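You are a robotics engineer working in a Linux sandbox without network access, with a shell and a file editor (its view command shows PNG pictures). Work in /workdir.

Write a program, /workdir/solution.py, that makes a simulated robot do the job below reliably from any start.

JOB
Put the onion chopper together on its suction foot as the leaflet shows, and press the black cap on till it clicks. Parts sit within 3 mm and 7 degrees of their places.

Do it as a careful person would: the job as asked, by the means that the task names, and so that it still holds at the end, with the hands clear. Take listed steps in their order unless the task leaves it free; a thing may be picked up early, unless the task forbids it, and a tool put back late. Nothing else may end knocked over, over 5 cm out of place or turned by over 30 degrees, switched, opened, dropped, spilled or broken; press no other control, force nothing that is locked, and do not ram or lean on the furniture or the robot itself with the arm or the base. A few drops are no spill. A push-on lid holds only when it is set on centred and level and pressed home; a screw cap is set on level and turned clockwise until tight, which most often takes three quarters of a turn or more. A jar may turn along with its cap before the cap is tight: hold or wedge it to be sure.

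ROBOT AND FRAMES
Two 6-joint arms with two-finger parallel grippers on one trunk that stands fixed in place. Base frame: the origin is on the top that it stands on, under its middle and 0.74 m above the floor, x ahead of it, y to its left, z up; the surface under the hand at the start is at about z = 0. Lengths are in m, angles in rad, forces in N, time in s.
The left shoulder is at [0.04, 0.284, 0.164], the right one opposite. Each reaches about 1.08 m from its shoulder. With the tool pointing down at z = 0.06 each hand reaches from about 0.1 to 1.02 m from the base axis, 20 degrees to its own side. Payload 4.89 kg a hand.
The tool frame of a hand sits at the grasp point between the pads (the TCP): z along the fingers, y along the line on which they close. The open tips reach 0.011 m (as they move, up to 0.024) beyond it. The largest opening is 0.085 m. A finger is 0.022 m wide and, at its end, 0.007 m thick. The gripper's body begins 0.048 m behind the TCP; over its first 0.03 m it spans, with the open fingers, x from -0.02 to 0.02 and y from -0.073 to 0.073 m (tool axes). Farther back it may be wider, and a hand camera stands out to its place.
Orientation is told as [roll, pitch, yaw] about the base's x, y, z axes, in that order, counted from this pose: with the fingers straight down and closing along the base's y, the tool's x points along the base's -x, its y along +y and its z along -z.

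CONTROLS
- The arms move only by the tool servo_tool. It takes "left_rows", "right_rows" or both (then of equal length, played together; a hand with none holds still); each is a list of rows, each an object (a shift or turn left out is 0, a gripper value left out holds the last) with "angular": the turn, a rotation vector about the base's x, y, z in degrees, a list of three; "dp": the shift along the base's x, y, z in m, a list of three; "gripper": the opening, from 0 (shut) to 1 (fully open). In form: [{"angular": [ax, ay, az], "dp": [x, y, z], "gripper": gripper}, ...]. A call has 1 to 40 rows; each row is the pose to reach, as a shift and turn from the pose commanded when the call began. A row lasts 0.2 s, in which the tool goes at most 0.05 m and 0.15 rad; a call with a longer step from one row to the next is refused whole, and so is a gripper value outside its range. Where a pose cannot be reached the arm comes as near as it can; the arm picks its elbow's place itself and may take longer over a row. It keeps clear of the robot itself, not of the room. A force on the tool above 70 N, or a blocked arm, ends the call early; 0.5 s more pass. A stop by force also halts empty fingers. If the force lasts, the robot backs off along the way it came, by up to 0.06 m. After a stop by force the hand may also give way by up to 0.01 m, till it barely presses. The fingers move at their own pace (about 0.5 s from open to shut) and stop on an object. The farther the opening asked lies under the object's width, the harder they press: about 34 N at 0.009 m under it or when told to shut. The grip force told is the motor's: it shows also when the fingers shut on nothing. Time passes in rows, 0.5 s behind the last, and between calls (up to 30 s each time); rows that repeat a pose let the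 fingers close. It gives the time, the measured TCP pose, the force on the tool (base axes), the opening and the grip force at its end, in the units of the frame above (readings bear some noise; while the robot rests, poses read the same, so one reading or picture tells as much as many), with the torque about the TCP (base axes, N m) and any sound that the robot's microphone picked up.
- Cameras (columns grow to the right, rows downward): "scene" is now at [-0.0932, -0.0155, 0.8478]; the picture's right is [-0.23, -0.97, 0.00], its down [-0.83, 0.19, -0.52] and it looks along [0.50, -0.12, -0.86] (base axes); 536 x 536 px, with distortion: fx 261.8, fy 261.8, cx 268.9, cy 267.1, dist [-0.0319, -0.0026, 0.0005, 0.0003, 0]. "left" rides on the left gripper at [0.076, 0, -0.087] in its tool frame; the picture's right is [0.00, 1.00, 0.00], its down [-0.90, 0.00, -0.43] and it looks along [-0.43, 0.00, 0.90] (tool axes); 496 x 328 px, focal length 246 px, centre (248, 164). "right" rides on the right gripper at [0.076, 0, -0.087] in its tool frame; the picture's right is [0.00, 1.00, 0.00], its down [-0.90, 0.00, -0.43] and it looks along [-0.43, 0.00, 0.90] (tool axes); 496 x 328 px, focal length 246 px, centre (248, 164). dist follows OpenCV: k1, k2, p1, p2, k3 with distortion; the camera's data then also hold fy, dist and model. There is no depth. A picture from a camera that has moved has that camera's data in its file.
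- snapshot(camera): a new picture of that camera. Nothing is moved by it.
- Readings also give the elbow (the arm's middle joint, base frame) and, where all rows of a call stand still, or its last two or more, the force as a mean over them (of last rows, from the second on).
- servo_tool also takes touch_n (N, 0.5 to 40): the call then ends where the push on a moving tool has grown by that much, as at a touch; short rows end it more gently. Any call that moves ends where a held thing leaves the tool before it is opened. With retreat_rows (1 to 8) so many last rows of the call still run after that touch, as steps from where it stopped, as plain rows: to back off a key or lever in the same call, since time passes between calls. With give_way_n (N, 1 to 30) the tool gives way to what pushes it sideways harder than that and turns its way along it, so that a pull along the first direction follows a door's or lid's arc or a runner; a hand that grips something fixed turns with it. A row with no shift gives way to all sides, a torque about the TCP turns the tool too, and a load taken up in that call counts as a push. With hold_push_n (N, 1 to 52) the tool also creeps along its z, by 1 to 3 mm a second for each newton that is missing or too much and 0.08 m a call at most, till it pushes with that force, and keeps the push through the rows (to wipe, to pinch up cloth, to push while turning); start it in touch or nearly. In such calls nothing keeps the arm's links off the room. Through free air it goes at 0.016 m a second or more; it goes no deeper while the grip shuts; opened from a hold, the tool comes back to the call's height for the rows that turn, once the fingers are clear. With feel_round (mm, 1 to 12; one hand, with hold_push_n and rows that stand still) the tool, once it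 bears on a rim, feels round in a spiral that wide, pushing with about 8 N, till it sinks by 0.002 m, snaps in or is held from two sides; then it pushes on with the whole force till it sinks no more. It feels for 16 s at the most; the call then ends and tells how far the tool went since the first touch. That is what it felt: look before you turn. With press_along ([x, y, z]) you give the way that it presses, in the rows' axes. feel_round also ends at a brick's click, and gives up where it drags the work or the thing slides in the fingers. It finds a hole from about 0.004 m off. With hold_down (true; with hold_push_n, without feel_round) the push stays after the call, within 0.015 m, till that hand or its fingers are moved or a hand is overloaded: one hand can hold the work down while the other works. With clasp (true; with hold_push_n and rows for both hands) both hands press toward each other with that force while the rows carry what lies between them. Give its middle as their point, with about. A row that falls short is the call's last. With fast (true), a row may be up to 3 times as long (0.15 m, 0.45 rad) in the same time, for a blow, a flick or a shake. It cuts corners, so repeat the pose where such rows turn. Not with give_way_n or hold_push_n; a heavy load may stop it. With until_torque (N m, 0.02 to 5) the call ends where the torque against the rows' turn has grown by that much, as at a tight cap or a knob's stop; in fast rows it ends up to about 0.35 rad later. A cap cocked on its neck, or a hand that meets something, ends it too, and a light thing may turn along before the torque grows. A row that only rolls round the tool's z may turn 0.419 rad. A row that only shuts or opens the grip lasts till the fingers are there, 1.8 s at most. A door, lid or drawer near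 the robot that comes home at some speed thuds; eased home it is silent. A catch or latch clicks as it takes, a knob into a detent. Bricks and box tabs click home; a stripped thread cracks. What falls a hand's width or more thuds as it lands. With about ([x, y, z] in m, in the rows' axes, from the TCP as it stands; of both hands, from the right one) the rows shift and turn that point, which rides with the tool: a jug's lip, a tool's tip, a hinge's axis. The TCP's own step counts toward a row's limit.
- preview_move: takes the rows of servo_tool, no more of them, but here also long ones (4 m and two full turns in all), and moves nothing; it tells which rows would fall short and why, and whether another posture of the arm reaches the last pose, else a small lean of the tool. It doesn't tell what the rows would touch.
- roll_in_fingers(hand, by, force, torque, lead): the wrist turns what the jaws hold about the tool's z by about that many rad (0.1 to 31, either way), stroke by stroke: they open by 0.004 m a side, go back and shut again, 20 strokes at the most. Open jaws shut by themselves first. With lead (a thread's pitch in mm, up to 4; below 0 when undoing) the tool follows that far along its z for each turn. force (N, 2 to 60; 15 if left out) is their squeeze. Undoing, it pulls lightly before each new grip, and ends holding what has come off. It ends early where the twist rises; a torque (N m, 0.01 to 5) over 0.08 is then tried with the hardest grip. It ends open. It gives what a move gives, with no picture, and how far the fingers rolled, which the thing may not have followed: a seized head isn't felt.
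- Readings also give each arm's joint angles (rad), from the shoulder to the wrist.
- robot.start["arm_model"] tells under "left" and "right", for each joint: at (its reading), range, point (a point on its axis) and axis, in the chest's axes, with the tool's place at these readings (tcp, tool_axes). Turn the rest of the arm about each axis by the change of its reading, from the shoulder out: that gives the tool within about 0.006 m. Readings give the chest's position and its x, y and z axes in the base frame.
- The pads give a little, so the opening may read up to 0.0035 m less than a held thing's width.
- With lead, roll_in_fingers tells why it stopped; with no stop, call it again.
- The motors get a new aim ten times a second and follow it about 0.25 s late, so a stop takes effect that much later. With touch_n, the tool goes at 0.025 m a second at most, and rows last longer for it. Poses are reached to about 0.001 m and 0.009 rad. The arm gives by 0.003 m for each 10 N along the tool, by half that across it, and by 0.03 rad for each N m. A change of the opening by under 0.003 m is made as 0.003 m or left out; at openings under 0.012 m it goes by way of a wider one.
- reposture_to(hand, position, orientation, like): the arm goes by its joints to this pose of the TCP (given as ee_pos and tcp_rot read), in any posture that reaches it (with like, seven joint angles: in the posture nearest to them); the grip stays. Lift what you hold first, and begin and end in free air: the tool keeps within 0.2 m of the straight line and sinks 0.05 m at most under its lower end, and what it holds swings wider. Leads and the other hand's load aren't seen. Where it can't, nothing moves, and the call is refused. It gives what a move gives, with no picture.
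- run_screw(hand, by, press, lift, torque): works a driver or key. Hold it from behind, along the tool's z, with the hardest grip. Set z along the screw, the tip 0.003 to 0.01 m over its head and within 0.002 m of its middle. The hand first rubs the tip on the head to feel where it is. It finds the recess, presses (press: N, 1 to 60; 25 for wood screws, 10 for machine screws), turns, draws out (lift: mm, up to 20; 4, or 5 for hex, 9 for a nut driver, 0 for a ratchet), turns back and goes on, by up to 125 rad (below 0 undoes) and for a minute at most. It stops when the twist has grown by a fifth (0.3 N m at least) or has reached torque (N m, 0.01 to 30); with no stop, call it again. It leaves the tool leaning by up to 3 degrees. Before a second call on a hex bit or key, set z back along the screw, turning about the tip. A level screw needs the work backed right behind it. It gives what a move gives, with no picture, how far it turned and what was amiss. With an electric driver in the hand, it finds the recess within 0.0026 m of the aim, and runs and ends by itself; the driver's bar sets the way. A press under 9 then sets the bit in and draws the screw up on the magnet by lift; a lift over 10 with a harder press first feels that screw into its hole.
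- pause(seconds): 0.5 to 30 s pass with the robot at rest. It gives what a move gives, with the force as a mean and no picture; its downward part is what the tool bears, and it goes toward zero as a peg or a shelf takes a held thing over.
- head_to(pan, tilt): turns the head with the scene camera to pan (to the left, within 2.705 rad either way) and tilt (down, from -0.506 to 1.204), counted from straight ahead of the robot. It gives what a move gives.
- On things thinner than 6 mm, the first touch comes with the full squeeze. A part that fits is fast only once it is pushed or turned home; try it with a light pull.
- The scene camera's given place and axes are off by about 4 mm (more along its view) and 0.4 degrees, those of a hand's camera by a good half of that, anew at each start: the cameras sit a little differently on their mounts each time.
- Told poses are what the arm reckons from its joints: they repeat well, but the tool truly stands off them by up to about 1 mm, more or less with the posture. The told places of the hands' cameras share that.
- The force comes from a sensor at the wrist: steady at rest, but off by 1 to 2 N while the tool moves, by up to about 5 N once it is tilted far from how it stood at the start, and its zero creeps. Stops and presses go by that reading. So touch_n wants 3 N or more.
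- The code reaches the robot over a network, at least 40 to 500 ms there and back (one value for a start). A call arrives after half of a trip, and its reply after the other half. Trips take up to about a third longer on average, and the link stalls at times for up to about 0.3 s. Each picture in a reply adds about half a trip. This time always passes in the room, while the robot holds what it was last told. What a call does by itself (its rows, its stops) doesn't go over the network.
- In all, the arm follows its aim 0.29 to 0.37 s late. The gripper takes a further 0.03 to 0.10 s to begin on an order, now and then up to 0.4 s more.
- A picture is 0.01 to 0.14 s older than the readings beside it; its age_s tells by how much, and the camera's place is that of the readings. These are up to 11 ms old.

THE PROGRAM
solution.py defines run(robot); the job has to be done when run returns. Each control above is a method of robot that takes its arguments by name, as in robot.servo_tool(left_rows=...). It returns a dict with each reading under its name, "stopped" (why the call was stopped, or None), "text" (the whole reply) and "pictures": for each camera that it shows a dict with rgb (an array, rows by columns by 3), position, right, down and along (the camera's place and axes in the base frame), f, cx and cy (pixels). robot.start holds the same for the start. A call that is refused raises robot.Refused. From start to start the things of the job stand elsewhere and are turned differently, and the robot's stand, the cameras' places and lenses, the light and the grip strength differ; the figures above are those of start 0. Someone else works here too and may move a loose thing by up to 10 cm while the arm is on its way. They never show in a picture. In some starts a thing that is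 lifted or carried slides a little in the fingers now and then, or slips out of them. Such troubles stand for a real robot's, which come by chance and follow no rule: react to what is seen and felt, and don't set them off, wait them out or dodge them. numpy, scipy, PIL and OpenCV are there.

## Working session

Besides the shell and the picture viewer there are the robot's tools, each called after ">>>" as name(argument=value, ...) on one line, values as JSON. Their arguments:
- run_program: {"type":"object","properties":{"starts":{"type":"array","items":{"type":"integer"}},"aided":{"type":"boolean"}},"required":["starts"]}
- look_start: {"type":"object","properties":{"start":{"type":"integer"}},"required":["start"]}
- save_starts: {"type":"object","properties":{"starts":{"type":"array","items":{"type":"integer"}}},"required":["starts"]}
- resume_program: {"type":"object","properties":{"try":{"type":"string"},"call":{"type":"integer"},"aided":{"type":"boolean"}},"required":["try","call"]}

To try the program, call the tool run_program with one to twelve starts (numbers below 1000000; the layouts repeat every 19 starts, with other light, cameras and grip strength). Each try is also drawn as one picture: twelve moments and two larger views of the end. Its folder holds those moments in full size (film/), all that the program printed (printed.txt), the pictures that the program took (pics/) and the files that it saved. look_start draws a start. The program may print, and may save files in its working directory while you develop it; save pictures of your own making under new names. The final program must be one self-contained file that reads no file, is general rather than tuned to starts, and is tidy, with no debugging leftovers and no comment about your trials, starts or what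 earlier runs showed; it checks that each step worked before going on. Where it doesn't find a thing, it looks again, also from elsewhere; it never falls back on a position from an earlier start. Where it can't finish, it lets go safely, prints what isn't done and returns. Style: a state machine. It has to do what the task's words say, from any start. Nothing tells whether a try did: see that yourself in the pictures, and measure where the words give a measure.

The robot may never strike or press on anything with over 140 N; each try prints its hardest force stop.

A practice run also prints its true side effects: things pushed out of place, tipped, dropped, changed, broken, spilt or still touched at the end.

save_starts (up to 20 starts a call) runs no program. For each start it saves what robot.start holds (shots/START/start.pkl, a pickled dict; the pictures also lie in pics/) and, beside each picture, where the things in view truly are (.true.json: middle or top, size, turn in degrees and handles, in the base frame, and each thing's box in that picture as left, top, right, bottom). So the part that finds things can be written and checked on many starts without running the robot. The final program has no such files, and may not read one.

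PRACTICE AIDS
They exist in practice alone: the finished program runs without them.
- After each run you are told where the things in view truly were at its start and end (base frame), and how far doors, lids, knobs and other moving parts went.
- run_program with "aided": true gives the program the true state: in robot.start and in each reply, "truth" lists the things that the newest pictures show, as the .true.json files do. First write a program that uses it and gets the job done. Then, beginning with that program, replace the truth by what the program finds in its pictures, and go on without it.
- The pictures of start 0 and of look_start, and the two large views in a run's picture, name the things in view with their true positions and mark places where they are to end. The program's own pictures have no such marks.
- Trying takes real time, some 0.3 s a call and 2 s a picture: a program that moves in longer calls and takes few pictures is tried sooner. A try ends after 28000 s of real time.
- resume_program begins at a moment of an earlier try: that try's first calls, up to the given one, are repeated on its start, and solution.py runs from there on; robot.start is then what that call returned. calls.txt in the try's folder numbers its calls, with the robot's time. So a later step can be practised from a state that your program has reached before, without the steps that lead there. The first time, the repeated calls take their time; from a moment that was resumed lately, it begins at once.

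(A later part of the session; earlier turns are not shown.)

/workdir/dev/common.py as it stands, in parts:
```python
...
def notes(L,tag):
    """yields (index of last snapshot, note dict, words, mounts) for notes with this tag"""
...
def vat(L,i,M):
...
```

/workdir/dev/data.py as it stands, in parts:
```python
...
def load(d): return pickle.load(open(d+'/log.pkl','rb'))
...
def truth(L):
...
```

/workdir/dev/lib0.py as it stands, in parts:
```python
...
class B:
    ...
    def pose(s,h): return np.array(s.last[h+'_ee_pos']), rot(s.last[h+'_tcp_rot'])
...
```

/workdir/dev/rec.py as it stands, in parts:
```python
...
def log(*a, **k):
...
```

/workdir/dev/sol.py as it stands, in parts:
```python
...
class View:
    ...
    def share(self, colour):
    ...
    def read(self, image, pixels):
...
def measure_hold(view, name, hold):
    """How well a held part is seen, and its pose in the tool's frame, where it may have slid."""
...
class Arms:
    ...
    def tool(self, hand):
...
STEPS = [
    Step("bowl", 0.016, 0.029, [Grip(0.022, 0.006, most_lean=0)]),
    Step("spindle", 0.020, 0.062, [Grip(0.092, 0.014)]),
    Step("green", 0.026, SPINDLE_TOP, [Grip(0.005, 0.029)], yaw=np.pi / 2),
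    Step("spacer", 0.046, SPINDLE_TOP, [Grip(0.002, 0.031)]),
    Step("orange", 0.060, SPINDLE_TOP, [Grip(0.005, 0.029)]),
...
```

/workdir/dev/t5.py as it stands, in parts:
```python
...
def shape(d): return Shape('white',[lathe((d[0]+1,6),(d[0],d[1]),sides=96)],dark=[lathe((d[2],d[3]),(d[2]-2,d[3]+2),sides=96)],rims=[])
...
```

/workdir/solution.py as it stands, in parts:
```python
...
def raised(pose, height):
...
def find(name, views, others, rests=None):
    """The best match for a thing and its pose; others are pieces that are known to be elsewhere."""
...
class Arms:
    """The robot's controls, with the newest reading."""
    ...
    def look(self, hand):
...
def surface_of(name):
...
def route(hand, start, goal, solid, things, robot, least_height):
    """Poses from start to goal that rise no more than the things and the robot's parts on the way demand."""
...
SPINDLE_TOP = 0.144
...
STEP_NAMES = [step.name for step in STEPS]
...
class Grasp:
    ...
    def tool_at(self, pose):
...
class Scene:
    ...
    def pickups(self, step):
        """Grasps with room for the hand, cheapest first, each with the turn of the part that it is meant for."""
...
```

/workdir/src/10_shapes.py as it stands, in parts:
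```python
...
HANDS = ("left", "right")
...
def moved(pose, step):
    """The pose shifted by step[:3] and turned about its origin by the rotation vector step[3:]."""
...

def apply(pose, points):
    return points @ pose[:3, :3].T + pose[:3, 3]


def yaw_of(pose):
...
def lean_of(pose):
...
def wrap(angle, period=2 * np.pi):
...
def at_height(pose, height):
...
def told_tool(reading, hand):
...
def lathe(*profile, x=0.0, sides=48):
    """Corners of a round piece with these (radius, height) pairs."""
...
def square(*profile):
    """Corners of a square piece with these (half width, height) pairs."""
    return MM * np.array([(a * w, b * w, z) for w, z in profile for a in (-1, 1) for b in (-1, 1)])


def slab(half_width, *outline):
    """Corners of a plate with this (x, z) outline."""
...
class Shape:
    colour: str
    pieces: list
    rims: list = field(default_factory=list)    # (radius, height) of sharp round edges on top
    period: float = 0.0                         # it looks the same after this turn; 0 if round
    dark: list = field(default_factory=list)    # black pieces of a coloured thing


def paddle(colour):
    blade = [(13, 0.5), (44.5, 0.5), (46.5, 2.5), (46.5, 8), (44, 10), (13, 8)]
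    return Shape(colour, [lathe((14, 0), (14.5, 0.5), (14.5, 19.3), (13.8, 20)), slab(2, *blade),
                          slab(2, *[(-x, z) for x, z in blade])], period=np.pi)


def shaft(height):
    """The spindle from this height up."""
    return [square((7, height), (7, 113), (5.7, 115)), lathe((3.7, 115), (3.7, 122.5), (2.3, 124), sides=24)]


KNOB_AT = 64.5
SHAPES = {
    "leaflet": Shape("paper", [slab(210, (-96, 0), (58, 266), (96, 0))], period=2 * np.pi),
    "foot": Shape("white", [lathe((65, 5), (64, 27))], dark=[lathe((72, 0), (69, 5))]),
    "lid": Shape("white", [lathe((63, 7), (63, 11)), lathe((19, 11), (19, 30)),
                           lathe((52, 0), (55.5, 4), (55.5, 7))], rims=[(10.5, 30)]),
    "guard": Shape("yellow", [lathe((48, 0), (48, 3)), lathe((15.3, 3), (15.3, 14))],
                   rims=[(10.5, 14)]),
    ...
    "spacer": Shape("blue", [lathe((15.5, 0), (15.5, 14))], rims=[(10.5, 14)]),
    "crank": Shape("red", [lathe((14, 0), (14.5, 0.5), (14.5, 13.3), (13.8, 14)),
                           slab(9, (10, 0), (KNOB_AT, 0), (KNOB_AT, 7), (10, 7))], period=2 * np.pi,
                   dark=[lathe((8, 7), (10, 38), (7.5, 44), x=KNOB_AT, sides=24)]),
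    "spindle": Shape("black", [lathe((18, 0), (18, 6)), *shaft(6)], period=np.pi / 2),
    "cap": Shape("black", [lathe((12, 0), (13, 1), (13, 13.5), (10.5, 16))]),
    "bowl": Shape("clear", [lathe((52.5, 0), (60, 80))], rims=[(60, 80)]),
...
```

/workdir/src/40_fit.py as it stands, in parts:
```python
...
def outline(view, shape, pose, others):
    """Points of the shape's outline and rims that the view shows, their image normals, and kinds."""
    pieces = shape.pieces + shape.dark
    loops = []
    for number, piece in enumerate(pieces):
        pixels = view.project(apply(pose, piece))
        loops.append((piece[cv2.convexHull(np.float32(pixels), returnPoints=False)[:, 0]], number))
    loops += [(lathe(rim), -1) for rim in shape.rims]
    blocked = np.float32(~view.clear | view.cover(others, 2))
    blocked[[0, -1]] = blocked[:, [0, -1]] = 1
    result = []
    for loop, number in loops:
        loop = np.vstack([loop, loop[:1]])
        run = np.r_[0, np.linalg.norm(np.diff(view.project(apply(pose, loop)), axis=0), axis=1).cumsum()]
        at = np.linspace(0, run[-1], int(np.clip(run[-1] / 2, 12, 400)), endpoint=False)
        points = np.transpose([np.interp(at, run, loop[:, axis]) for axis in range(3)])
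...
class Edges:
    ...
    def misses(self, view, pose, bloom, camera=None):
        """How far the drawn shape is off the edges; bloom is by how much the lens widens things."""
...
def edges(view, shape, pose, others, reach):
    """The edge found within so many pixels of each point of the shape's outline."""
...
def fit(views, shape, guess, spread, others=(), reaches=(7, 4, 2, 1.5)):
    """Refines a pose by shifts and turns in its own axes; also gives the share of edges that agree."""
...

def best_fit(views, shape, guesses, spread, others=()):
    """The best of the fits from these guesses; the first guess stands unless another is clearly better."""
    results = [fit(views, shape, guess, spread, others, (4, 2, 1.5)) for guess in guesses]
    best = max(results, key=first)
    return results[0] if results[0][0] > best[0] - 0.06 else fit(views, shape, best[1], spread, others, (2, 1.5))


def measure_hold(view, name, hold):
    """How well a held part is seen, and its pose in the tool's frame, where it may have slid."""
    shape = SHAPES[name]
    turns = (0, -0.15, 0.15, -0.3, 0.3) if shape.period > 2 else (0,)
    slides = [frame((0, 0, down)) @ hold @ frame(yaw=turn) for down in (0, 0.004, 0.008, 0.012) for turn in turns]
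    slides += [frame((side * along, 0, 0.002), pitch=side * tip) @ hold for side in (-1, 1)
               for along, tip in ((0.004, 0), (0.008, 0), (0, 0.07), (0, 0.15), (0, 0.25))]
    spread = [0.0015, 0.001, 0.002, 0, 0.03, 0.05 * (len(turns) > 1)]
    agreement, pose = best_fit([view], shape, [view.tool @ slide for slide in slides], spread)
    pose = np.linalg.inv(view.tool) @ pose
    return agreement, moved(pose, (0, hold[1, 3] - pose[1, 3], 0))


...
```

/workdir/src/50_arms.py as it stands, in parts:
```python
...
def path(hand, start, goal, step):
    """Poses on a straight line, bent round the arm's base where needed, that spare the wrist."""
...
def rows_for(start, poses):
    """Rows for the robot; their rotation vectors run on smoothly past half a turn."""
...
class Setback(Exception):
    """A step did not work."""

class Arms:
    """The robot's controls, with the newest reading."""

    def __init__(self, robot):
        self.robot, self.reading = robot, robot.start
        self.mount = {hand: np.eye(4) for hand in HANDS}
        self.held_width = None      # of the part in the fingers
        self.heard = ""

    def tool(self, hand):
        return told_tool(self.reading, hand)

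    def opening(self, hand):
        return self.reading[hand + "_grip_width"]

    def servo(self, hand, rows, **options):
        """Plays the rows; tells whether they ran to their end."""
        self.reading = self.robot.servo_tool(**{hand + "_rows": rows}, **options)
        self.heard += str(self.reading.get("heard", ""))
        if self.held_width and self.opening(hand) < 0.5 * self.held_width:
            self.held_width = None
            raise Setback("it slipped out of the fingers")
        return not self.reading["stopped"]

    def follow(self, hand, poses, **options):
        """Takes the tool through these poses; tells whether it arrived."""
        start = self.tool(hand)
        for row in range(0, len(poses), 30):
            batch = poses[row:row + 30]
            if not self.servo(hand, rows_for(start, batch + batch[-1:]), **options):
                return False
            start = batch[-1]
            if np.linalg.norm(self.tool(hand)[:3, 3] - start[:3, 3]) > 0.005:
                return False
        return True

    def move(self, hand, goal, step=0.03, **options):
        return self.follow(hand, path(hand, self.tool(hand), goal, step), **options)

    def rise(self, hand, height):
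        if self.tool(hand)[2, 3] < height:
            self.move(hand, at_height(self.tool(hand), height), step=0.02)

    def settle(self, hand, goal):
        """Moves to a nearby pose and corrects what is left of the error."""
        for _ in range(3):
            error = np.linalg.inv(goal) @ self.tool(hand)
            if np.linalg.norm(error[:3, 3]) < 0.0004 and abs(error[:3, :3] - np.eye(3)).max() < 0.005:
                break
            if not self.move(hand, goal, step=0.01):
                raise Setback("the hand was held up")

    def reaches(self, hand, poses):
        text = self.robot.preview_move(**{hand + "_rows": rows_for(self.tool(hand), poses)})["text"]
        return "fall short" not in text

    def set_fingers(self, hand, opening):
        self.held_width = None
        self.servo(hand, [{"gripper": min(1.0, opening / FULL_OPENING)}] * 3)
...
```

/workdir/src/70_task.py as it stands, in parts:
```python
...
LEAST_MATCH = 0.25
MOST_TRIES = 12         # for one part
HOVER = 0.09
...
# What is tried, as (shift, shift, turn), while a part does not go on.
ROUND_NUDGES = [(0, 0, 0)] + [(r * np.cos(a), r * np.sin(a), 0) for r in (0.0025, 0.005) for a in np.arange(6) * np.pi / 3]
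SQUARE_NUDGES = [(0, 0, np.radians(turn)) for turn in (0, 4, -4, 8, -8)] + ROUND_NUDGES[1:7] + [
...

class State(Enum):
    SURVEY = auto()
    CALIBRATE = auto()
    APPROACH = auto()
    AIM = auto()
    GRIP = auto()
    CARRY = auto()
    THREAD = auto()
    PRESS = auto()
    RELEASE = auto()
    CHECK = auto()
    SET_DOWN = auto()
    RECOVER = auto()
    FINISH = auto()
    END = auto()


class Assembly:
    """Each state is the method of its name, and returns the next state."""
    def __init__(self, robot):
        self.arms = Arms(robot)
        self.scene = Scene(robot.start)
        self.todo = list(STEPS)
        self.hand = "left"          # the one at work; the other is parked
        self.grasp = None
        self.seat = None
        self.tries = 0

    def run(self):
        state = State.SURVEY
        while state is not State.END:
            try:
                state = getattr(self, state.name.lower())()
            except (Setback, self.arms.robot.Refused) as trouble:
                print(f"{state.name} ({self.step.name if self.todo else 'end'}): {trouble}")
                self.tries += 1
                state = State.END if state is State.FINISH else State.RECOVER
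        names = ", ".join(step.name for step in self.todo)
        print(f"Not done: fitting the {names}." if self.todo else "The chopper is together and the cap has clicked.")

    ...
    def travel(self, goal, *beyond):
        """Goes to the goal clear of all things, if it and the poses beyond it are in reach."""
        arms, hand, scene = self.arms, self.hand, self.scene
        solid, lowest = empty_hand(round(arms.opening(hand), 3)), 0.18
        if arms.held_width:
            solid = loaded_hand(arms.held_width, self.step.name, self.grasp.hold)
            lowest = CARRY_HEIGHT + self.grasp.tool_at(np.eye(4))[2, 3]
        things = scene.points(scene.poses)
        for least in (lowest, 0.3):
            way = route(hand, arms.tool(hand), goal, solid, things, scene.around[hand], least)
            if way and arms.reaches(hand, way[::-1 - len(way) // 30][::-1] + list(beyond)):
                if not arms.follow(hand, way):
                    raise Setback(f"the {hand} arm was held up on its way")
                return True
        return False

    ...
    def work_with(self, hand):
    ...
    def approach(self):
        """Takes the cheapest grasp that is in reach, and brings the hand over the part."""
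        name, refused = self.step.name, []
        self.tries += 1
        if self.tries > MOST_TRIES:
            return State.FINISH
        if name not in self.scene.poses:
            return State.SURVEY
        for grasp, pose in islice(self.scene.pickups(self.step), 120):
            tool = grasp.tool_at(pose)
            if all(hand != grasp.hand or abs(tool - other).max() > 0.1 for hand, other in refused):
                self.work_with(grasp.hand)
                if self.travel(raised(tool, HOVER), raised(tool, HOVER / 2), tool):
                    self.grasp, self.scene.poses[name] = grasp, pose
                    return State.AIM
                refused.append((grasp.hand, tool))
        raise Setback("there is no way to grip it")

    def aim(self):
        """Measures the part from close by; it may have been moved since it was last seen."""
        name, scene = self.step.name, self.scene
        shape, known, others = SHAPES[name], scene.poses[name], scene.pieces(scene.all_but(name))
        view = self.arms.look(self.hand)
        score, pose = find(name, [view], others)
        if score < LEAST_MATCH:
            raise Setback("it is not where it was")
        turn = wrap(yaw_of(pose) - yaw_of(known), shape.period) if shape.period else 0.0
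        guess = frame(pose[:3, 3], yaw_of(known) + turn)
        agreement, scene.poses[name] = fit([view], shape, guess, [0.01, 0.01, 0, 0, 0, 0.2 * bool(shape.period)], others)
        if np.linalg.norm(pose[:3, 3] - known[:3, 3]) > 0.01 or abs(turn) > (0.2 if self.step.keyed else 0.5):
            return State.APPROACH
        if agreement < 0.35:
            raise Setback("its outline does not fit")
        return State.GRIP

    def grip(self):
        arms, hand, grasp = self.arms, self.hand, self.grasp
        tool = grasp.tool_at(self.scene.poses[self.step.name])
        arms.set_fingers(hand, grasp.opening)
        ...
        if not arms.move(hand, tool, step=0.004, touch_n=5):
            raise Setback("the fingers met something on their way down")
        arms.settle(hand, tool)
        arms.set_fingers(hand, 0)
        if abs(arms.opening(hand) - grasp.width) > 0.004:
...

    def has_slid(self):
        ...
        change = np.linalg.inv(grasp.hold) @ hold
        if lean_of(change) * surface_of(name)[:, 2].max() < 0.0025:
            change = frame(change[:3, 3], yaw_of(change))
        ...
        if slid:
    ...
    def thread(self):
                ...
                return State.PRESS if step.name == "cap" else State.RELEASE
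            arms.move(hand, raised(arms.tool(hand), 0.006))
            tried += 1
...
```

View /workdir/pics/b.png

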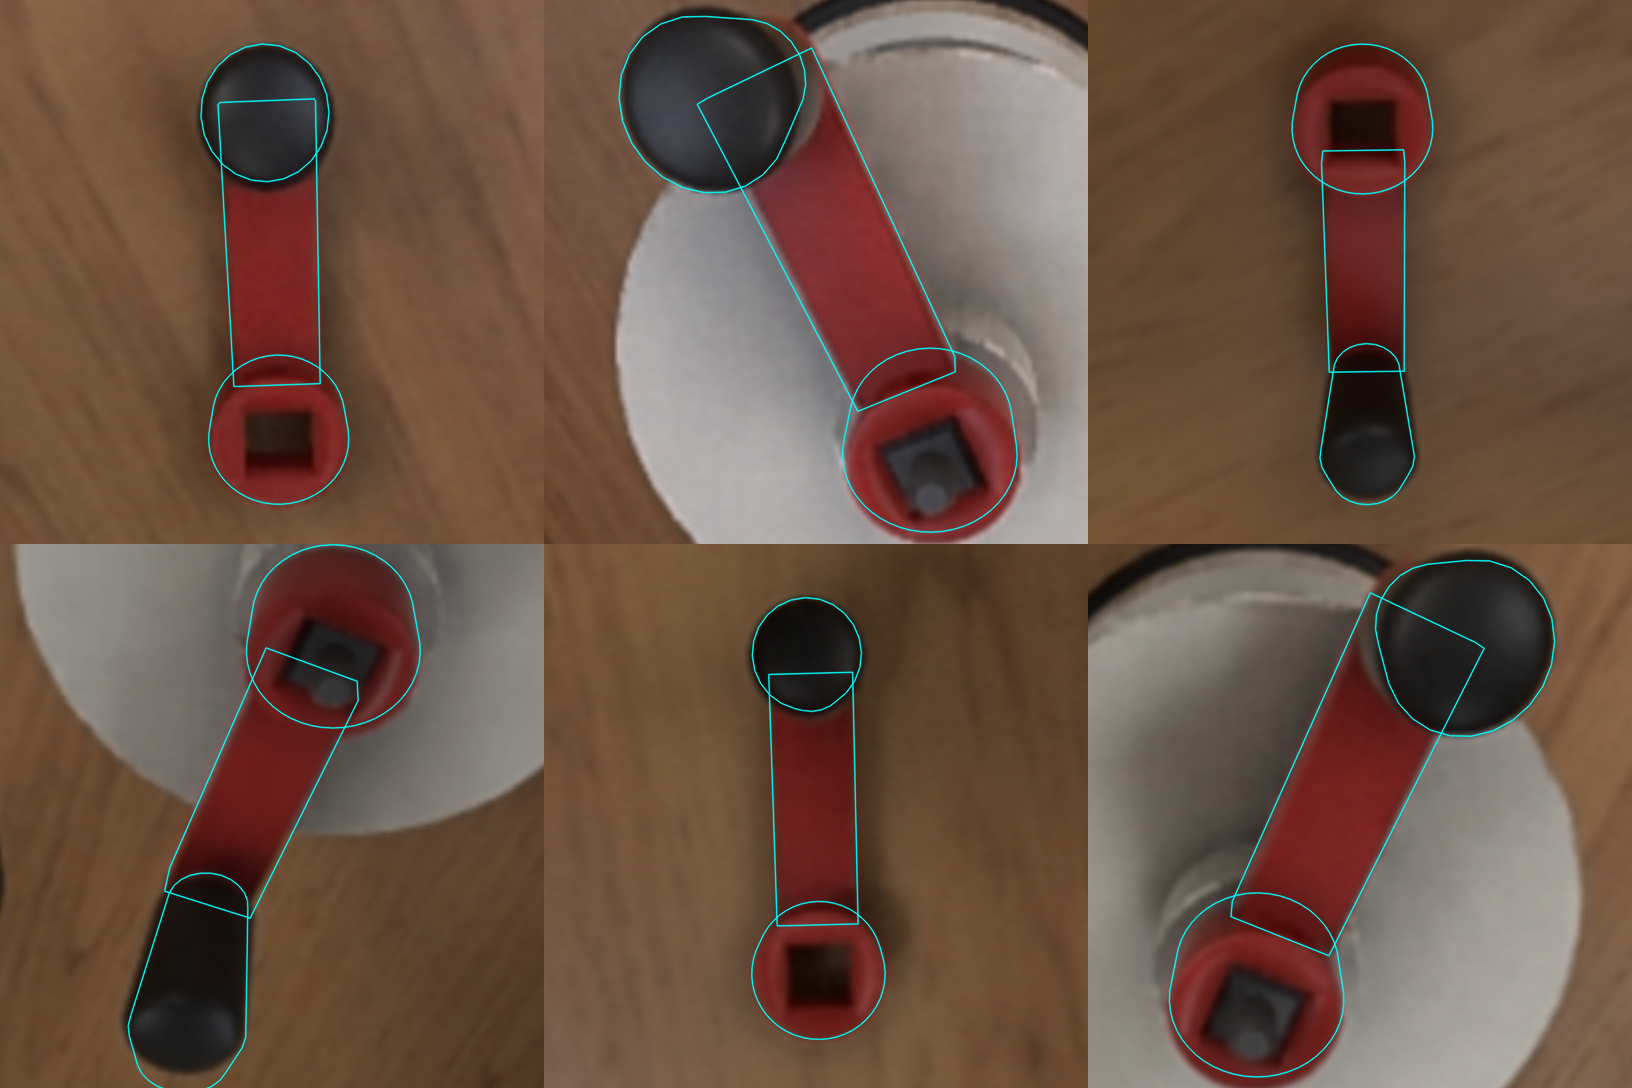

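```bash
cd /workdir; python3 - <<'E'
import re
s=open('src/10_shapes.py').read()
s=s.replace('''    rims: list = field(default_factory=list)    # (radius, height) of sharp round edges on top''','''    rims: list = field(default_factory=list)    # loops of sharp edges on top''')
s=re.sub(r'rims=\[\(([\d.]+), (\d+)\)\]',r'rims=[lathe((\1, \2))]',s)
s=s.replace('''for w, z in profile for a in (-1, 1) for b in (-1, 1)])''','''for w, z in profile for a, b in ((1, 1), (-1, 1), (-1, -1), (1, -1))])''')
open('src/10_shapes.py','w').write(s)
s=open('src/40_fit.py').read()
s=s.replace('loops += [(lathe(rim), -1) for rim in shape.rims]','loops += [(rim, -1) for rim in shape.rims]')
open('src/40_fit.py','w').write(s)
E
cd dev; cat > opt.py <<'E'
from common import *
from multiprocessing import Pool
name=sys.argv[1]
def crank(p):
    at,r0,r1,z1,r2,z2,aw,a0,a1,hr,hh,bw=p
    return Shape("red",[lathe((hr-.5,0),(hr,.5),(hr,hh-.7),(hr-.7,hh)),slab(aw,(10,a0),(at,a0),(at,a1),(10,a1))],[square((bw,hh))],2*np.pi,[lathe((r0,a1),(r1-.2,z1-4),(r1,z1),(r2,z2),(r2/2,44),x=at,sides=24)])
def pad(p):
    hr,hh,bw,w,L,z0,z1,z2,c=p
    blade=[(13,z0),(L-c,z0),(L,z0+c),(L,z1-c),(L-c,z1),(13,z2)]
    return Shape(name,[lathe((hr-.5,0),(hr,.5),(hr,hh-.7),(hr-.7,hh)),slab(w,*blade),slab(w,*[(-x,z) for x,z in blade])],[square((bw,hh))],np.pi)
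make,p,fixed={'crank':(crank,[64,8,10.8,35,8,42,8.5,0.5,7,14.5,14,7.5],(9,10)),'green':(pad,[14.5,20,7.5,2,46.5,.5,10,8,2],(0,1)),'orange':(pad,[14.5,20,7.5,2,46.5,.5,10,8,2],(0,1))}[name]
D=[]
for d in sorted(glob.glob('/workdir/runs/018*'))+glob.glob('/workdir/runs/017*'):
    L=load(d)
    for i,k,w,M in list(notes(L,'fit'))[:30]:
        if w[2]==name and len(D)<36:
            v=vat(L,i,M); P=k['pose'].copy(); P[2,3]=0 if P[2,3]<0.01 else [s.seat for s in STEPS if s.name==name][0]
            for c in (name if name!='crank' else 'red','black'): v.share(c)
            D.append((v,P))
def score(p):
    sh=make(p); t=[]
    for v,P in D:
        a,Q=fit([v],sh,P,[.002,.002,0,0,0,.05],(),(2,1.5)); e=edges(v,sh,Q,(),2); r=e.misses(v,Q,0)
        t.append(np.mean(e.weights*np.exp(-r**2/0.8)))
    return np.mean(t)
cv2.setNumThreads(1); p=np.array(p,float); best=score(p); print(len(D),best)
with Pool(2) as pool:
    for step in (1,.5,.5,.25):
        for k in range(len(p)):
            if k in fixed: continue
            for _ in range(4):
                T=[p+s*step*np.eye(len(p))[k] for s in(1,-1)]; S=pool.map(score,T)
                if max(S)<=best+0.0005: break
                best,p=max(S),T[int(np.argmax(S))]
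        print(round(best,3),p)
E
time python3 opt.py crank; time python3 opt.py green
```

```text
30 0.6474074421175247
0.692 [64.   9.  10.8 36.   8.  42.   8.5  1.5  7.  14.5 14.   6.5]
0.706 [64.   9.  10.8 36.5  9.  42.   8.5  1.5  7.  14.5 14.   7. ]
0.707 [64.   9.  10.8 36.5  9.  41.5  8.5  2.   7.  14.5 14.   7. ]
0.727 [64.    9.   10.8  36.5   9.   41.5   8.75  3.    6.   14.5  14.    6.75]
25 0.6640305388912622
0.714 [14.5 20.   6.5  2.  45.5  3.5 10.   8.   2. ]
0.726 [14.5 20.   7.   2.  45.5  4.  10.   8.   2. ]
0.729 [14.5 20.   7.   2.  46.   4.  10.   8.   2.5]
0.746 [14.5  20.    6.75  1.75 46.    3.75 10.    8.    2.5 ]
real	0m11.763s
user	0m21.902s
sys	0m0.282s

real	0m6.998s
user	0m12.528s
sys	0m0.250s
```

```bash
cd /workdir; python3 - <<'E'
s=open('src/10_shapes.py').read()
a=s.index('def paddle('); b=s.index('def shaft(')
s=s[:a]+'''def paddle(colour):
    blade = [(13, 3.5), (44, 3.5), (46.2, 6), (46.2, 7.5), (44, 10), (13, 8)]
    return Shape(colour, [lathe((14, 0), (14.5, 0.5), (14.5, 19.3), (13.8, 20)), slab(1.9, *blade),
                          slab(1.9, *[(-x, z) for x, z in blade])], rims=[square((7, 20))], period=np.pi)


'''+s[b:]
a=s.index('    "crank": Shape('); b=s.index('    "spindle": Shape(')
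s=s[:a]+'''    "crank": Shape("red", [lathe((14, 0), (14.5, 0.5), (14.5, 13.3), (13.8, 14)),
                           slab(8.6, (10, 2), (KNOB_AT, 2), (KNOB_AT, 7), (10, 7))],
                   rims=[square((7, 14))], period=2 * np.pi,
                   dark=[lathe((9, 7), (10.6, 32), (10.8, 36.5), (9, 41.5), (4.5, 44), x=KNOB_AT, sides=24)]),
'''+s[b:]
s=s.replace('KNOB_AT = 64.5','KNOB_AT = 64')
a=s.index('    "foot": Shape('); b=s.index('    "lid": Shape('); c=s.index('    "guard": Shape(')
s=s[:a]+s[b:c]+s[a:b]+s[c:]
open('src/10_shapes.py','w').write(s)
E
cd dev; cat > t9.py <<'E'
"""in-hand measurement against the truth"""
from common import *
H={'bowl':.04,'spindle':.062,'green':.01,'orange':.01,'spacer':.007,'guard':.007,'lid':.015,'crank':.022,'cap':.008}
def one(d):
    L=load(d); out=[]
    for i,k,w,M in notes(L,'hold'):
        n=w[2]; v=vat(L,i,M); t=v.truth.get(n)
        if t is None: continue
        a,h=measure_hold(v,n,k['hold']); P=v.tool@h
        c=apply(P,np.array([0.030*(n=='crank'),0,H[n]])); e=(c-t['centre'])*1000; ax=v.tool[:3,0]*[1,1,0]; ax/=np.linalg.norm(ax)
        per=np.degrees(SHAPES[n].period)
        out.append((n,d[-7:],i,a,e@ax,e[2],abs(np.degrees(lean_of(P))-t['tilt']),wrap(np.degrees(yaw_of(P))-t['yaw'],per) if per>100 else 0))
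    return out
if __name__=='__main__':
    from multiprocessing import Pool
    cv2.setNumThreads(1)
    R=sum(Pool(2).map(one,sorted(sum([glob.glob('/workdir/runs/'+a) for a in sys.argv[1:]],[]))),[])
    for n in H:
        A=np.array([r[3:] for r in R if r[0]==n])
        print(n,len(A),'min a %.2f'%A[:,0].min(),'mean',A.mean(0).round(1),'sd',A.std(0).round(1),'max',abs(A[:,1:]).max(0).round(1))
    for r in R:
        if abs(r[4])>2.5 or abs(r[5])>4 or r[6]>3.5 or abs(r[7])>2.5: print(r[:3],np.round(r[3:],1))
E
time python3 t9.py '017*' '018*'
```

```text
bowl 13 min a 0.51 mean [ 0.7  0.8 -1.3  0.8  0. ] sd [0.1 0.9 0.5 0.6 0. ] max [2.2 2.  2.6 0. ]
spindle 12 min a 0.92 mean [ 1.   0.4 -1.4  0.5  0. ] sd [0.  1.1 1.3 0.3 0. ] max [1.9 3.7 1.1 0. ]
green 14 min a 0.66 mean [ 0.8  0.6 -1.1  1.2 -0. ] sd [0.1 0.8 0.6 1.6 0.5] max [2.2 2.  6.8 1. ]
orange 12 min a 0.65 mean [ 0.8  0.5 -0.9  1.4  0.1] sd [0.1 0.9 1.4 1.5 0.3] max [1.8 5.2 4.9 0.6]
spacer 20 min a 0.87 mean [ 0.9 -0.4 -2.1  1.1  0. ] sd [0.  0.7 0.6 0.3 0. ] max [2.2 3.8 1.6 0. ]
guard 12 min a 0.80 mean [ 0.9 -0.  -1.   0.4  0. ] sd [0.  0.9 0.3 0.2 0. ] max [1.6 1.6 0.8 0. ]
lid 12 min a 0.78 mean [ 0.9  0.2 -1.   0.4  0. ] sd [0.1 0.7 0.3 0.2 0. ] max [1.2 1.5 0.7 0. ]
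crank 16 min a 0.51 mean [ 0.8  0.1 -0.3  1.4 -0.1] sd [0.1 1.6 3.1 2.5 0.5] max [ 3.3 11.2 10.5  1.3]
cap 11 min a 0.89 mean [ 1.   1.3 -0.1  0.5  0. ] sd [0.  1.1 0.5 0.2 0. ] max [3.  1.  0.8 0. ]
('orange', 'start40', 200) [ 0.8 -1.3 -5.2  1.4  0. ]
('crank', 'start43', 357) [  0.5  -3.3 -11.2  10.5  -1.3]
('orange', 'start46', 188) [0.8 0.9 0.2 4.9 0. ]
('crank', 'start48', 294) [0.7 3.1 2.9 3.3 0.2]
('cap', 'start49', 452) [ 1.   3.  -0.1  0.4  0. ]
('green', 'start50', 234) [ 0.8 -0.1 -1.7  6.8 -0.2]
('crank', 'start50', 414) [ 0.5 -3.1 -2.8  0.4  0.7]
real	0m10.979s
user	0m20.498s
sys	0m0.429s
```

```bash
cd /workdir; python3 - <<'E'
s=open('src/40_fit.py').read()
a=s.index('def best_fit('); b=s.index('def measure_hold(')
s=s[:a]+'''def best_fit(views, shape, guesses, spread, others=()):
    """The best of the fits from these guesses; the first guess stands unless another is clearly better."""
    results = [fit(views, shape, guess, spread, others, (4, 2, 1.5)) for guess in guesses]
    results += [fit(views, shape, guess, spread, others, (14, 7, 4, 2, 1.5))
                for guess in (guesses[0], max(results, key=first)[1])]
    best = max(results, key=first)
    return results[0] if results[0][0] > best[0] - 0.06 else fit(views, shape, best[1], spread, others, (2, 1.5))


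'''+s[b:]
open('src/40_fit.py','w').write(s)

s=open('src/50_arms.py').read()
a=s.index('class Arms:'); b=s.index('    def reaches(')
s=s[:a]+'''class Arms:
    """The robot's controls, with the newest reading."""

    def __init__(self, robot):
        self.robot, self.reading = robot, robot.start
        self.aim = {hand: self.tool(hand) for hand in HANDS}    # the poses last commanded
        self.mount = {hand: np.eye(4) for hand in HANDS}
        self.held_width = None                                  # of the part in the fingers
        self.heard = ""

    def tool(self, hand):
        return told_tool(self.reading, hand)

    def opening(self, hand):
        return self.reading[hand + "_grip_width"]

    def servo(self, hand, rows, **options):
        """Plays the rows; gives by how much the tool is off the last of them."""
        self.reading = self.robot.servo_tool(**{hand + "_rows": rows}, **options)
        self.heard += str(self.reading.get("heard", ""))
        aim = moved(self.aim[hand], [*rows[-1].get("dp", (0, 0, 0)), *np.radians(rows[-1].get("angular", (0, 0, 0)))])
        error = difference(aim, self.tool(hand))
        miss = np.linalg.norm(error * (1, 1, 1, 0.1, 0.1, 0.1))
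        self.aim[hand] = moved(aim, error * (0.25 if miss < 0.002 and not self.reading["stopped"] else 1))
        if self.held_width and self.opening(hand) < 0.5 * self.held_width:
            self.held_width = None
            raise Setback("it slipped out of the fingers")
        return miss

    def follow(self, hand, poses, **options):
        """Takes the tool through these poses; tells whether it arrived."""
        for row in range(0, len(poses), 38):
            batch = poses[row:row + 38]
            miss = self.servo(hand, rows_for(self.aim[hand], batch + batch[-1:]), **options)
            if miss > 0.005 or self.reading["stopped"]:
                return False
        return True

    def move(self, hand, goal, step=0.03, **options):
        return self.follow(hand, path(hand, self.aim[hand], goal, step), **options)

    def rise(self, hand, height):
        if self.aim[hand][2, 3] < height:
            self.move(hand, at_height(self.aim[hand], height), step=0.02)

    def settle(self, hand, goal):
        """Moves gently to a nearby pose."""
        if not (self.move(hand, goal, step=0.01) or self.move(hand, goal, step=0.01)):
            raise Setback("the hand was held up")

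'''+s[b:]
s=s.replace('rows_for(self.tool(hand), poses)','rows_for(self.aim[hand], poses)')
open('src/50_arms.py','w').write(s)

s=open('src/10_shapes.py').read()
s=s.replace('''def apply(pose''','''def difference(pose, other):
    """The step by which the pose has to be moved to give the other."""
    return np.r_[other[:3, 3] - pose[:3, 3], Rotation.from_matrix(other[:3, :3] @ pose[:3, :3].T).as_rotvec()]


def apply(pose''')
open('src/10_shapes.py','w').write(s)
E
cd dev; python3 t9.py '017*' '018*'
```

```text
bowl 13 min a 0.70 mean [ 0.8  0.7 -1.4  0.7  0. ] sd [0.  0.9 0.3 0.4 0. ] max [2.2 2.  1.5 0. ]
spindle 12 min a 0.92 mean [ 1.   0.4 -1.4  0.5  0. ] sd [0.  1.1 1.3 0.3 0. ] max [1.9 3.7 1.1 0. ]
green 14 min a 0.65 mean [ 0.8  0.5 -1.2  1.4 -0. ] sd [0.1 0.9 0.5 1.6 0.5] max [2.2 2.  6.8 1.2]
orange 12 min a 0.66 mean [ 0.8  0.5 -0.9  1.4  0.1] sd [0.1 0.9 1.4 1.5 0.3] max [1.8 5.2 5.1 0.6]
spacer 20 min a 0.87 mean [ 0.9 -0.4 -2.1  1.1  0. ] sd [0.  0.7 0.6 0.3 0. ] max [2.2 3.8 1.8 0. ]
guard 12 min a 0.80 mean [ 0.9 -0.  -1.   0.4  0. ] sd [0.  0.9 0.3 0.2 0. ] max [1.6 1.6 0.8 0. ]
lid 12 min a 0.78 mean [ 0.9  0.2 -1.   0.4  0. ] sd [0.1 0.7 0.3 0.2 0. ] max [1.2 1.5 0.7 0. ]
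crank 16 min a 0.66 mean [ 0.8  0.4  0.9  0.6 -0. ] sd [0.1 1.1 0.6 0.8 0.3] max [3.1 2.9 3.3 0.7]
cap 11 min a 0.89 mean [ 1.   1.3 -0.1  0.5  0. ] sd [0.  1.1 0.5 0.2 0. ] max [3.  1.  0.9 0. ]
('orange', 'start40', 200) [ 0.8 -1.3 -5.2  1.4  0. ]
('orange', 'start46', 188) [0.8 0.9 0.2 5.1 0. ]
('crank', 'start48', 294) [0.7 3.1 2.9 3.3 0.2]
('cap', 'start49', 452) [ 1.   3.  -0.1  0.4  0. ]
('green', 'start50', 234) [ 0.8 -0.1 -1.7  6.8 -0.2]
```

```bash
cd /workdir; python3 - <<'E'
s=open('src/70_task.py').read()
a=s.index('ROUND_NUDGES ='); b=s.index('class State(')
s=s[:a]+'''ROUND_NUDGES = [(0, 0, 0)] + [(r * np.cos(a), r * np.sin(a), 0) for r, offset in ((0.0017, 0), (0.003, 0.5), (0.0045, 0))
                              for a in (np.array([0, 3, 2, 5, 4, 1]) + offset) * np.pi / 3]
TURN_NUDGES = [(0, 0, np.radians(turn)) for turn in (0, 4, -4, 8, -8, 12, -12, 16, -16, 20, -20)]
SQUARE_NUDGES = TURN_NUDGES[:3] + ROUND_NUDGES[7:13] + TURN_NUDGES[3:]


'''+s[b:]
s=s.replace('''        self.tries = 0

    def run''','''        self.tries = 0
        self.spoiled = []           # (hand, tool) of the grasps at this part that did not work

    def run''')
a=s.index('        name, refused = self.step.name, []'); b=s.index('    def aim(')
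s=s[:a]+'''        name = self.step.name
        self.tries += 1
        if self.tries > MOST_TRIES:
            return State.FINISH
        if name not in self.scene.poses:
            return State.SURVEY
        for leeway in (0.006, 0):
            passed = list(self.spoiled) if leeway else []
            for grasp, pose in islice(self.scene.pickups(self.step), 100):
                tool = grasp.tool_at(pose)
                if all(hand != grasp.hand or abs(tool - other).max() > 0.1 for hand, other in passed):
                    passed.append((grasp.hand, tool))
                    self.work_with(grasp.hand)
                    descent = [moved(tool, (x * leeway, y * leeway, z)) for z in (0.07, 0.035, 0)
                               for x, y in ((-1, 1), (-1, -1))]
                    if self.travel(raised(tool, HOVER), *descent):
                        self.grasp, self.scene.poses[name] = grasp, pose
                        return State.AIM
        raise Setback("there is no way to grip it")

'''+s[b:]
s=s.replace('''        view = self.arms.look(self.hand)
        score, pose = find(name, [view], others)
        if score < LEAST_MATCH:
            raise Setback("it is not where it was")
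''','''        view = self.arms.look(self.hand)
        score, pose = find(name, [view], others)
        stayed = score > 0 and np.linalg.norm(pose[:3, 3] - known[:3, 3]) < 0.01
        if score < LEAST_MATCH / (1 + stayed):
            raise Setback("it is not where it was")
''')
s=s.replace('if np.linalg.norm(pose[:3, 3] - known[:3, 3]) > 0.01 or abs(turn)','if not stayed or abs(turn)')
s=s.replace('''                self.tries += 1
                state = State.END if''','''                self.tries += 1
                if state in (State.AIM, State.GRIP):
                    self.spoiled.append((self.hand, self.grasp.tool_at(self.scene.poses[self.step.name])))
                state = State.END if''')
s=s.replace('''        self.tries = 0
        return State.APPROACH if self.todo''','''        self.tries, self.spoiled = 0, []
        return State.APPROACH if self.todo''')
s=s.replace('''        if lean_of(change) * surface_of(name)[:, 2].max() < 0.0025:''','''        if lean_of(change) < (0.125 if self.step.entry == SPINDLE_TOP else 0.025):''')
s=s.replace('''            raise Setback("the fingers met something on their way down")
        arms.settle(hand, tool)
''','''            raise Setback("the fingers did not get down to it")
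''')
s=s.replace('route(hand, arms.tool(hand), goal','route(hand, arms.aim[hand], goal')
s=s.replace('arms.move(hand, raised(arms.tool(hand), 0.006))','arms.move(hand, raised(arms.aim[hand], 0.006))')
s=s.replace('way[::-1 - len(way) // 30][::-1]','way[::-1 - len(way) // 32][::-1]')
open('src/70_task.py','w').write(s)
E
cat > dev/inject.py <<'E'


# ---- drop test ----
_rng = np.random.default_rng(); _drop = {'on': False, 'n': {}, 'pending': None}
def _landing(name):
    t = _truth.get(name)
    return (t['centre'], t['tilt'], t['foot_top_z']) if t else None
_carry, _follow = Assembly.carry, Arms.follow
def _carry2(self):
    n = _drop['n'].get(self.step.name, 0)
    if self.step.name in _drop['parts'] and n < _drop['times']:
        _drop['on'] = self.step.name; _drop['n'][self.step.name] = n + 1; self.tries = 0
    return _carry(self)
def _follow2(self, hand, poses, **options):
    if not _drop['on']: return _follow(self, hand, poses, **options)
    name, _drop['on'] = _drop['on'], False
    lo, hi = _drop['span']; k = int(_rng.uniform(lo, hi) * len(poses)) + 1
    head = max(0, k - 30)
    if head: _follow(self, hand, poses[:head])
    rows = rows_for(self.aim[hand], (poses + poses[-1:] * 3)[head:k + 3])
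    for r in rows[k - head:]: r['gripper'] = (self.held_width + 0.01) / 0.085
    self.held_width = None
    self.servo(hand, rows)
    self.look(hand); _truth.pop(name, None)
    _drop['pending'] = name; log('DROP', name, k, len(poses), poses[min(k, len(poses)) - 1][:3, 3])
    raise Setback('test drop')
Assembly.carry, Arms.follow = _carry2, _follow2
_survey = Assembly.survey
def _survey2(self):
    o = _survey(self); name, _drop['pending'] = _drop['pending'], None
    if name:
        t = _landing(name); log('LANDED', name, t)
        if _drop.get('skip') and (not t or t[1] > 2 or t[2][0] > 0.002):
            self.todo.pop(0); self.scene.poses.pop(name, None)
            return State.APPROACH if self.todo and name not in ('bowl', 'spindle') else State.END
        if _drop.get('stop') and (not t or t[1] > 2 or t[2][0] > 0.002): return State.END
    return o
Assembly.survey = _survey2
print = lambda *a: log('PRINT', *a)
E
cat > dev/x3.py <<'E'
_drop.update(parts=STEP_NAMES[2:], times=3, span=(0, 1), skip=True)
_check = Assembly.check
def _check2(self):
    try: return _check(self)
    except Setback:
        self.scene.poses[self.step.name] = self.seat; self.todo.pop(0)
        return State.APPROACH if self.todo else State.END
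Assembly.check = _check2
E
cat src/*.py dev/rec.py dev/inject.py dev/x3.py > solution.py; python3 -m py_compile solution.py
```

```text
(no output)
```

>>> run_program(starts=[51,52,53,54,55,56], aided=true)

```text
start 51: the program ran to its end; ended at 1467 s after 705 calls; force stops 0; side effects: none; picture: runs/019_start51/film.png
truly, at the start (base frame, m): crank chopper bowl middle [0.408, 0.143, 0.04], turned 180.0 degrees; square spindle middle [0.283, -0.066, 0.062], turned -147.0 degrees; green paddle middle [0.521, 0.262, 0.01], turned 61.0 degrees; spacer ring middle [0.229, 0.133, 0.007], turned 158.0 degrees; orange paddle middle [0.239, 0.202, 0.01], turned 21.0 degrees; splash guard middle [0.221, -0.224, 0.007], turned -57.0 degrees; crank chopper lid middle [0.433, -0.261, 0.015], turned -157.0 degrees; crank middle [0.286, 0.057, 0.022], turned 179.0 degrees; spindle cap middle [0.212, -0.102, 0.008], turned 157.0 degrees; leaflet middle [0.653, -0.092, 0.133], turned -83.0 degrees
truly, at the end (base frame, m): crank chopper bowl middle [0.37, -0.05, 0.056], turned 157.0 degrees; square spindle middle [0.371, -0.05, 0.082], turned -177.0 degrees; green paddle middle [0.371, -0.05, 0.036], turned -87.0 degrees; spacer ring middle [0.279, 0.108, 0.007], turned 53.0 degrees; orange paddle middle [0.35, 0.036, 0.01], turned -1.0 degrees; splash guard middle [0.294, -0.143, 0.007], turned -57.0 degrees; crank chopper lid middle [0.495, -0.304, 0.015], turned -81.0 degrees; crank middle [0.371, -0.046, 0.041], turned -132.0 degrees; spindle cap middle [-0.035, -0.263, 0.008], turned -174.0 degrees; leaflet middle [0.653, -0.092, 0.133], turned -83.0 degrees

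start 52: the program ran to its end; ended at 866 s after 440 calls; force stops 0; side effects: none; picture: runs/019_start52/film.png
truly, at the start (base frame, m): crank chopper bowl middle [0.19, 0.143, 0.04], turned 124.0 degrees; square spindle middle [0.392, 0.253, 0.062], turned -9.0 degrees; green paddle middle [0.377, 0.147, 0.01], turned -52.0 degrees; spacer ring middle [0.311, 0.303, 0.007], turned -48.0 degrees; orange paddle middle [0.45, 0.381, 0.01], turned 37.0 degrees; splash guard middle [0.334, -0.508, 0.007], turned -38.0 degrees; crank chopper lid middle [0.382, -0.274, 0.015], turned 167.0 degrees; crank middle [0.24, -0.092, 0.022], turned -17.0 degrees; spindle cap middle [0.329, -0.156, 0.008], turned 140.0 degrees; leaflet middle [0.636, -0.117, 0.133], turned -78.0 degrees
truly, at the end (base frame, m): crank chopper bowl middle [0.371, -0.05, 0.056], turned 123.0 degrees; square spindle middle [0.371, -0.05, 0.082], turned 8.0 degrees; green paddle middle [0.371, -0.05, 0.036], turned -82.0 degrees; spacer ring middle [0.341, 0.124, 0.007], turned 102.0 degrees; orange paddle middle [0.389, 0.039, 0.01], turned 5.0 degrees; splash guard middle [0.334, -0.508, 0.007], turned -38.0 degrees; crank chopper lid middle [0.382, -0.274, 0.015], turned 167.0 degrees; crank middle [0.24, -0.092, 0.022], turned -17.0 degrees; spindle cap middle [0.329, -0.156, 0.008], turned 140.0 degrees

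start 53: the program ran to its end; ended at 2218 s after 1010 calls; force stops 0; side effects: none; picture: runs/019_start53/film.png
truly, at the start (base frame, m): crank chopper bowl middle [0.48, 0.068, 0.04], turned 82.0 degrees; square spindle middle [0.238, 0.262, 0.062], turned -73.0 degrees; green paddle middle [0.247, 0.142, 0.01], turned 22.0 degrees; spacer ring middle [0.449, 0.175, 0.007], turned 161.0 degrees; orange paddle middle [0.478, 0.353, 0.01], turned -32.0 degrees; splash guard middle [0.128, -0.249, 0.007], turned -9.0 degrees; crank chopper lid middle [0.483, -0.234, 0.015], turned -174.0 degrees; crank middle [0.26, -0.135, 0.022], turned 45.0 degrees; spindle cap middle [0.502, -0.126, 0.008], turned -63.0 degrees; leaflet middle [0.687, -0.163, 0.133], turned -89.0 degrees
truly, at the end (base frame, m): crank chopper bowl middle [0.369, -0.05, 0.056], turned 59.0 degrees; square spindle middle [0.369, -0.05, 0.082], turned -179.0 degrees; splash guard middle [0.369, -0.05, 0.073], turned -62.0 degrees; crank chopper lid middle [0.433, -0.155, 0.024], turned -156.0 degrees; crank middle [0.369, -0.079, 0.116], turned -89.0 degrees; spindle cap middle [0.392, -0.061, 0.084], turned 147.0 degrees

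start 54: the program ran to its end; ended at 1917 s after 861 calls; force stops 0; side effects: none; picture: runs/019_start54/film.png
truly, at the start (base frame, m): crank chopper bowl middle [0.417, 0.161, 0.04], turned -118.0 degrees; square spindle middle [0.169, 0.135, 0.062], turned 12.0 degrees; green paddle middle [0.378, 0.316, 0.01], turned -161.0 degrees; spacer ring middle [0.246, 0.205, 0.007], turned 124.0 degrees; orange paddle middle [0.562, 0.384, 0.01], turned -136.0 degrees; splash guard middle [0.408, -0.483, 0.007], turned -30.0 degrees; crank chopper lid middle [0.447, -0.129, 0.015], turned 0.0 degrees; crank middle [0.404, -0.319, 0.022], turned 84.0 degrees; spindle cap middle [0.305, -0.175, 0.008], turned -177.0 degrees; leaflet middle [0.701, 0.067, 0.133], turned -89.0 degrees
truly, at the end (base frame, m): crank chopper bowl middle [0.37, 0.0, 0.056], turned -141.0 degrees; square spindle middle [0.37, 0.0, 0.082], turned 90.0 degrees; green paddle middle [0.284, 0.147, 0.01], turned -113.0 degrees; splash guard middle [0.334, -0.139, 0.007], turned 26.0 degrees; crank chopper lid middle [0.37, -0.001, 0.103], turned 3.0 degrees; crank middle [0.419, -0.122, 0.013], turned 63.0 degrees; spindle cap middle [0.363, -0.087, 0.013], turned 81.0 degrees; leaflet middle [0.701, 0.067, 0.133], turned -89.0 degrees

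start 55: the program ran to its end; ended at 858 s after 424 calls; force stops 0; side effects: none; picture: runs/019_start55/film.png
truly, at the start (base frame, m): crank chopper bowl middle [0.416, -0.008, 0.04], turned 97.0 degrees; square spindle middle [0.188, 0.007, 0.062], turned 96.0 degrees; green paddle middle [0.355, 0.187, 0.01], turned -107.0 degrees; spacer ring middle [0.125, 0.012, 0.007], turned -84.0 degrees; orange paddle middle [0.106, 0.14, 0.01], turned 138.0 degrees; crank chopper lid middle [0.356, -0.424, 0.015], turned -9.0 degrees; crank middle [0.154, -0.216, 0.022], turned -31.0 degrees; spindle cap middle [0.445, -0.268, 0.008], turned -10.0 degrees; leaflet middle [0.651, -0.122, 0.133], turned -89.0 degrees
truly, at the end (base frame, m): crank chopper bowl middle [0.321, -0.2, 0.056], turned 75.0 degrees; square spindle middle [0.322, -0.2, 0.082], turned -1.0 degrees; green paddle middle [0.322, -0.2, 0.036], turned 91.0 degrees; spacer ring middle [0.322, -0.199, 0.053], turned 138.0 degrees; orange paddle middle [0.271, -0.107, 0.01], turned 34.0 degrees; splash guard middle [0.201, -0.492, 0.007], turned -72.0 degrees; crank chopper lid middle [0.356, -0.424, 0.015], turned -9.0 degrees; crank middle [0.154, -0.216, 0.022], turned -31.0 degrees; spindle cap middle [0.445, -0.268, 0.008], turned -10.0 degrees

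start 56: the program ran to its end; ended at 1782 s after 876 calls; force stops 0; side effects: none; picture: runs/019_start56/film.png
truly, at the start (base frame, m): crank chopper bowl middle [0.435, 0.144, 0.04], turned 132.0 degrees; square spindle middle [0.362, 0.39, 0.062], turned -2.0 degrees; green paddle middle [0.279, 0.274, 0.01], turned 95.0 degrees; spacer ring middle [0.603, 0.32, 0.007], turned 124.0 degrees; orange paddle middle [0.125, -0.035, 0.01], turned -87.0 degrees; splash guard middle [0.407, -0.37, 0.007], turned -104.0 degrees; crank chopper lid middle [0.17, -0.264, 0.015], turned -140.0 degrees; crank middle [0.451, -0.233, 0.022], turned -35.0 degrees; spindle cap middle [0.288, -0.121, 0.008], turned -61.0 degrees; leaflet middle [0.654, -0.149, 0.133], turned -88.0 degrees
truly, at the end (base frame, m): crank chopper bowl middle [0.371, -0.05, 0.056], turned 109.0 degrees; square spindle middle [0.371, -0.051, 0.082], turned -1.0 degrees; green paddle middle [0.371, -0.05, 0.036], turned 91.0 degrees; spacer ring middle [0.421, 0.164, 0.016], turned -86.0 degrees; orange paddle middle [0.371, -0.051, 0.056], turned -180.0 degrees; splash guard middle [0.392, -0.265, 0.007], turned -75.0 degrees; crank chopper lid middle [0.268, -0.159, 0.023], turned -132.0 degrees; crank middle [0.456, -0.217, 0.01], turned 124.0 degrees
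```

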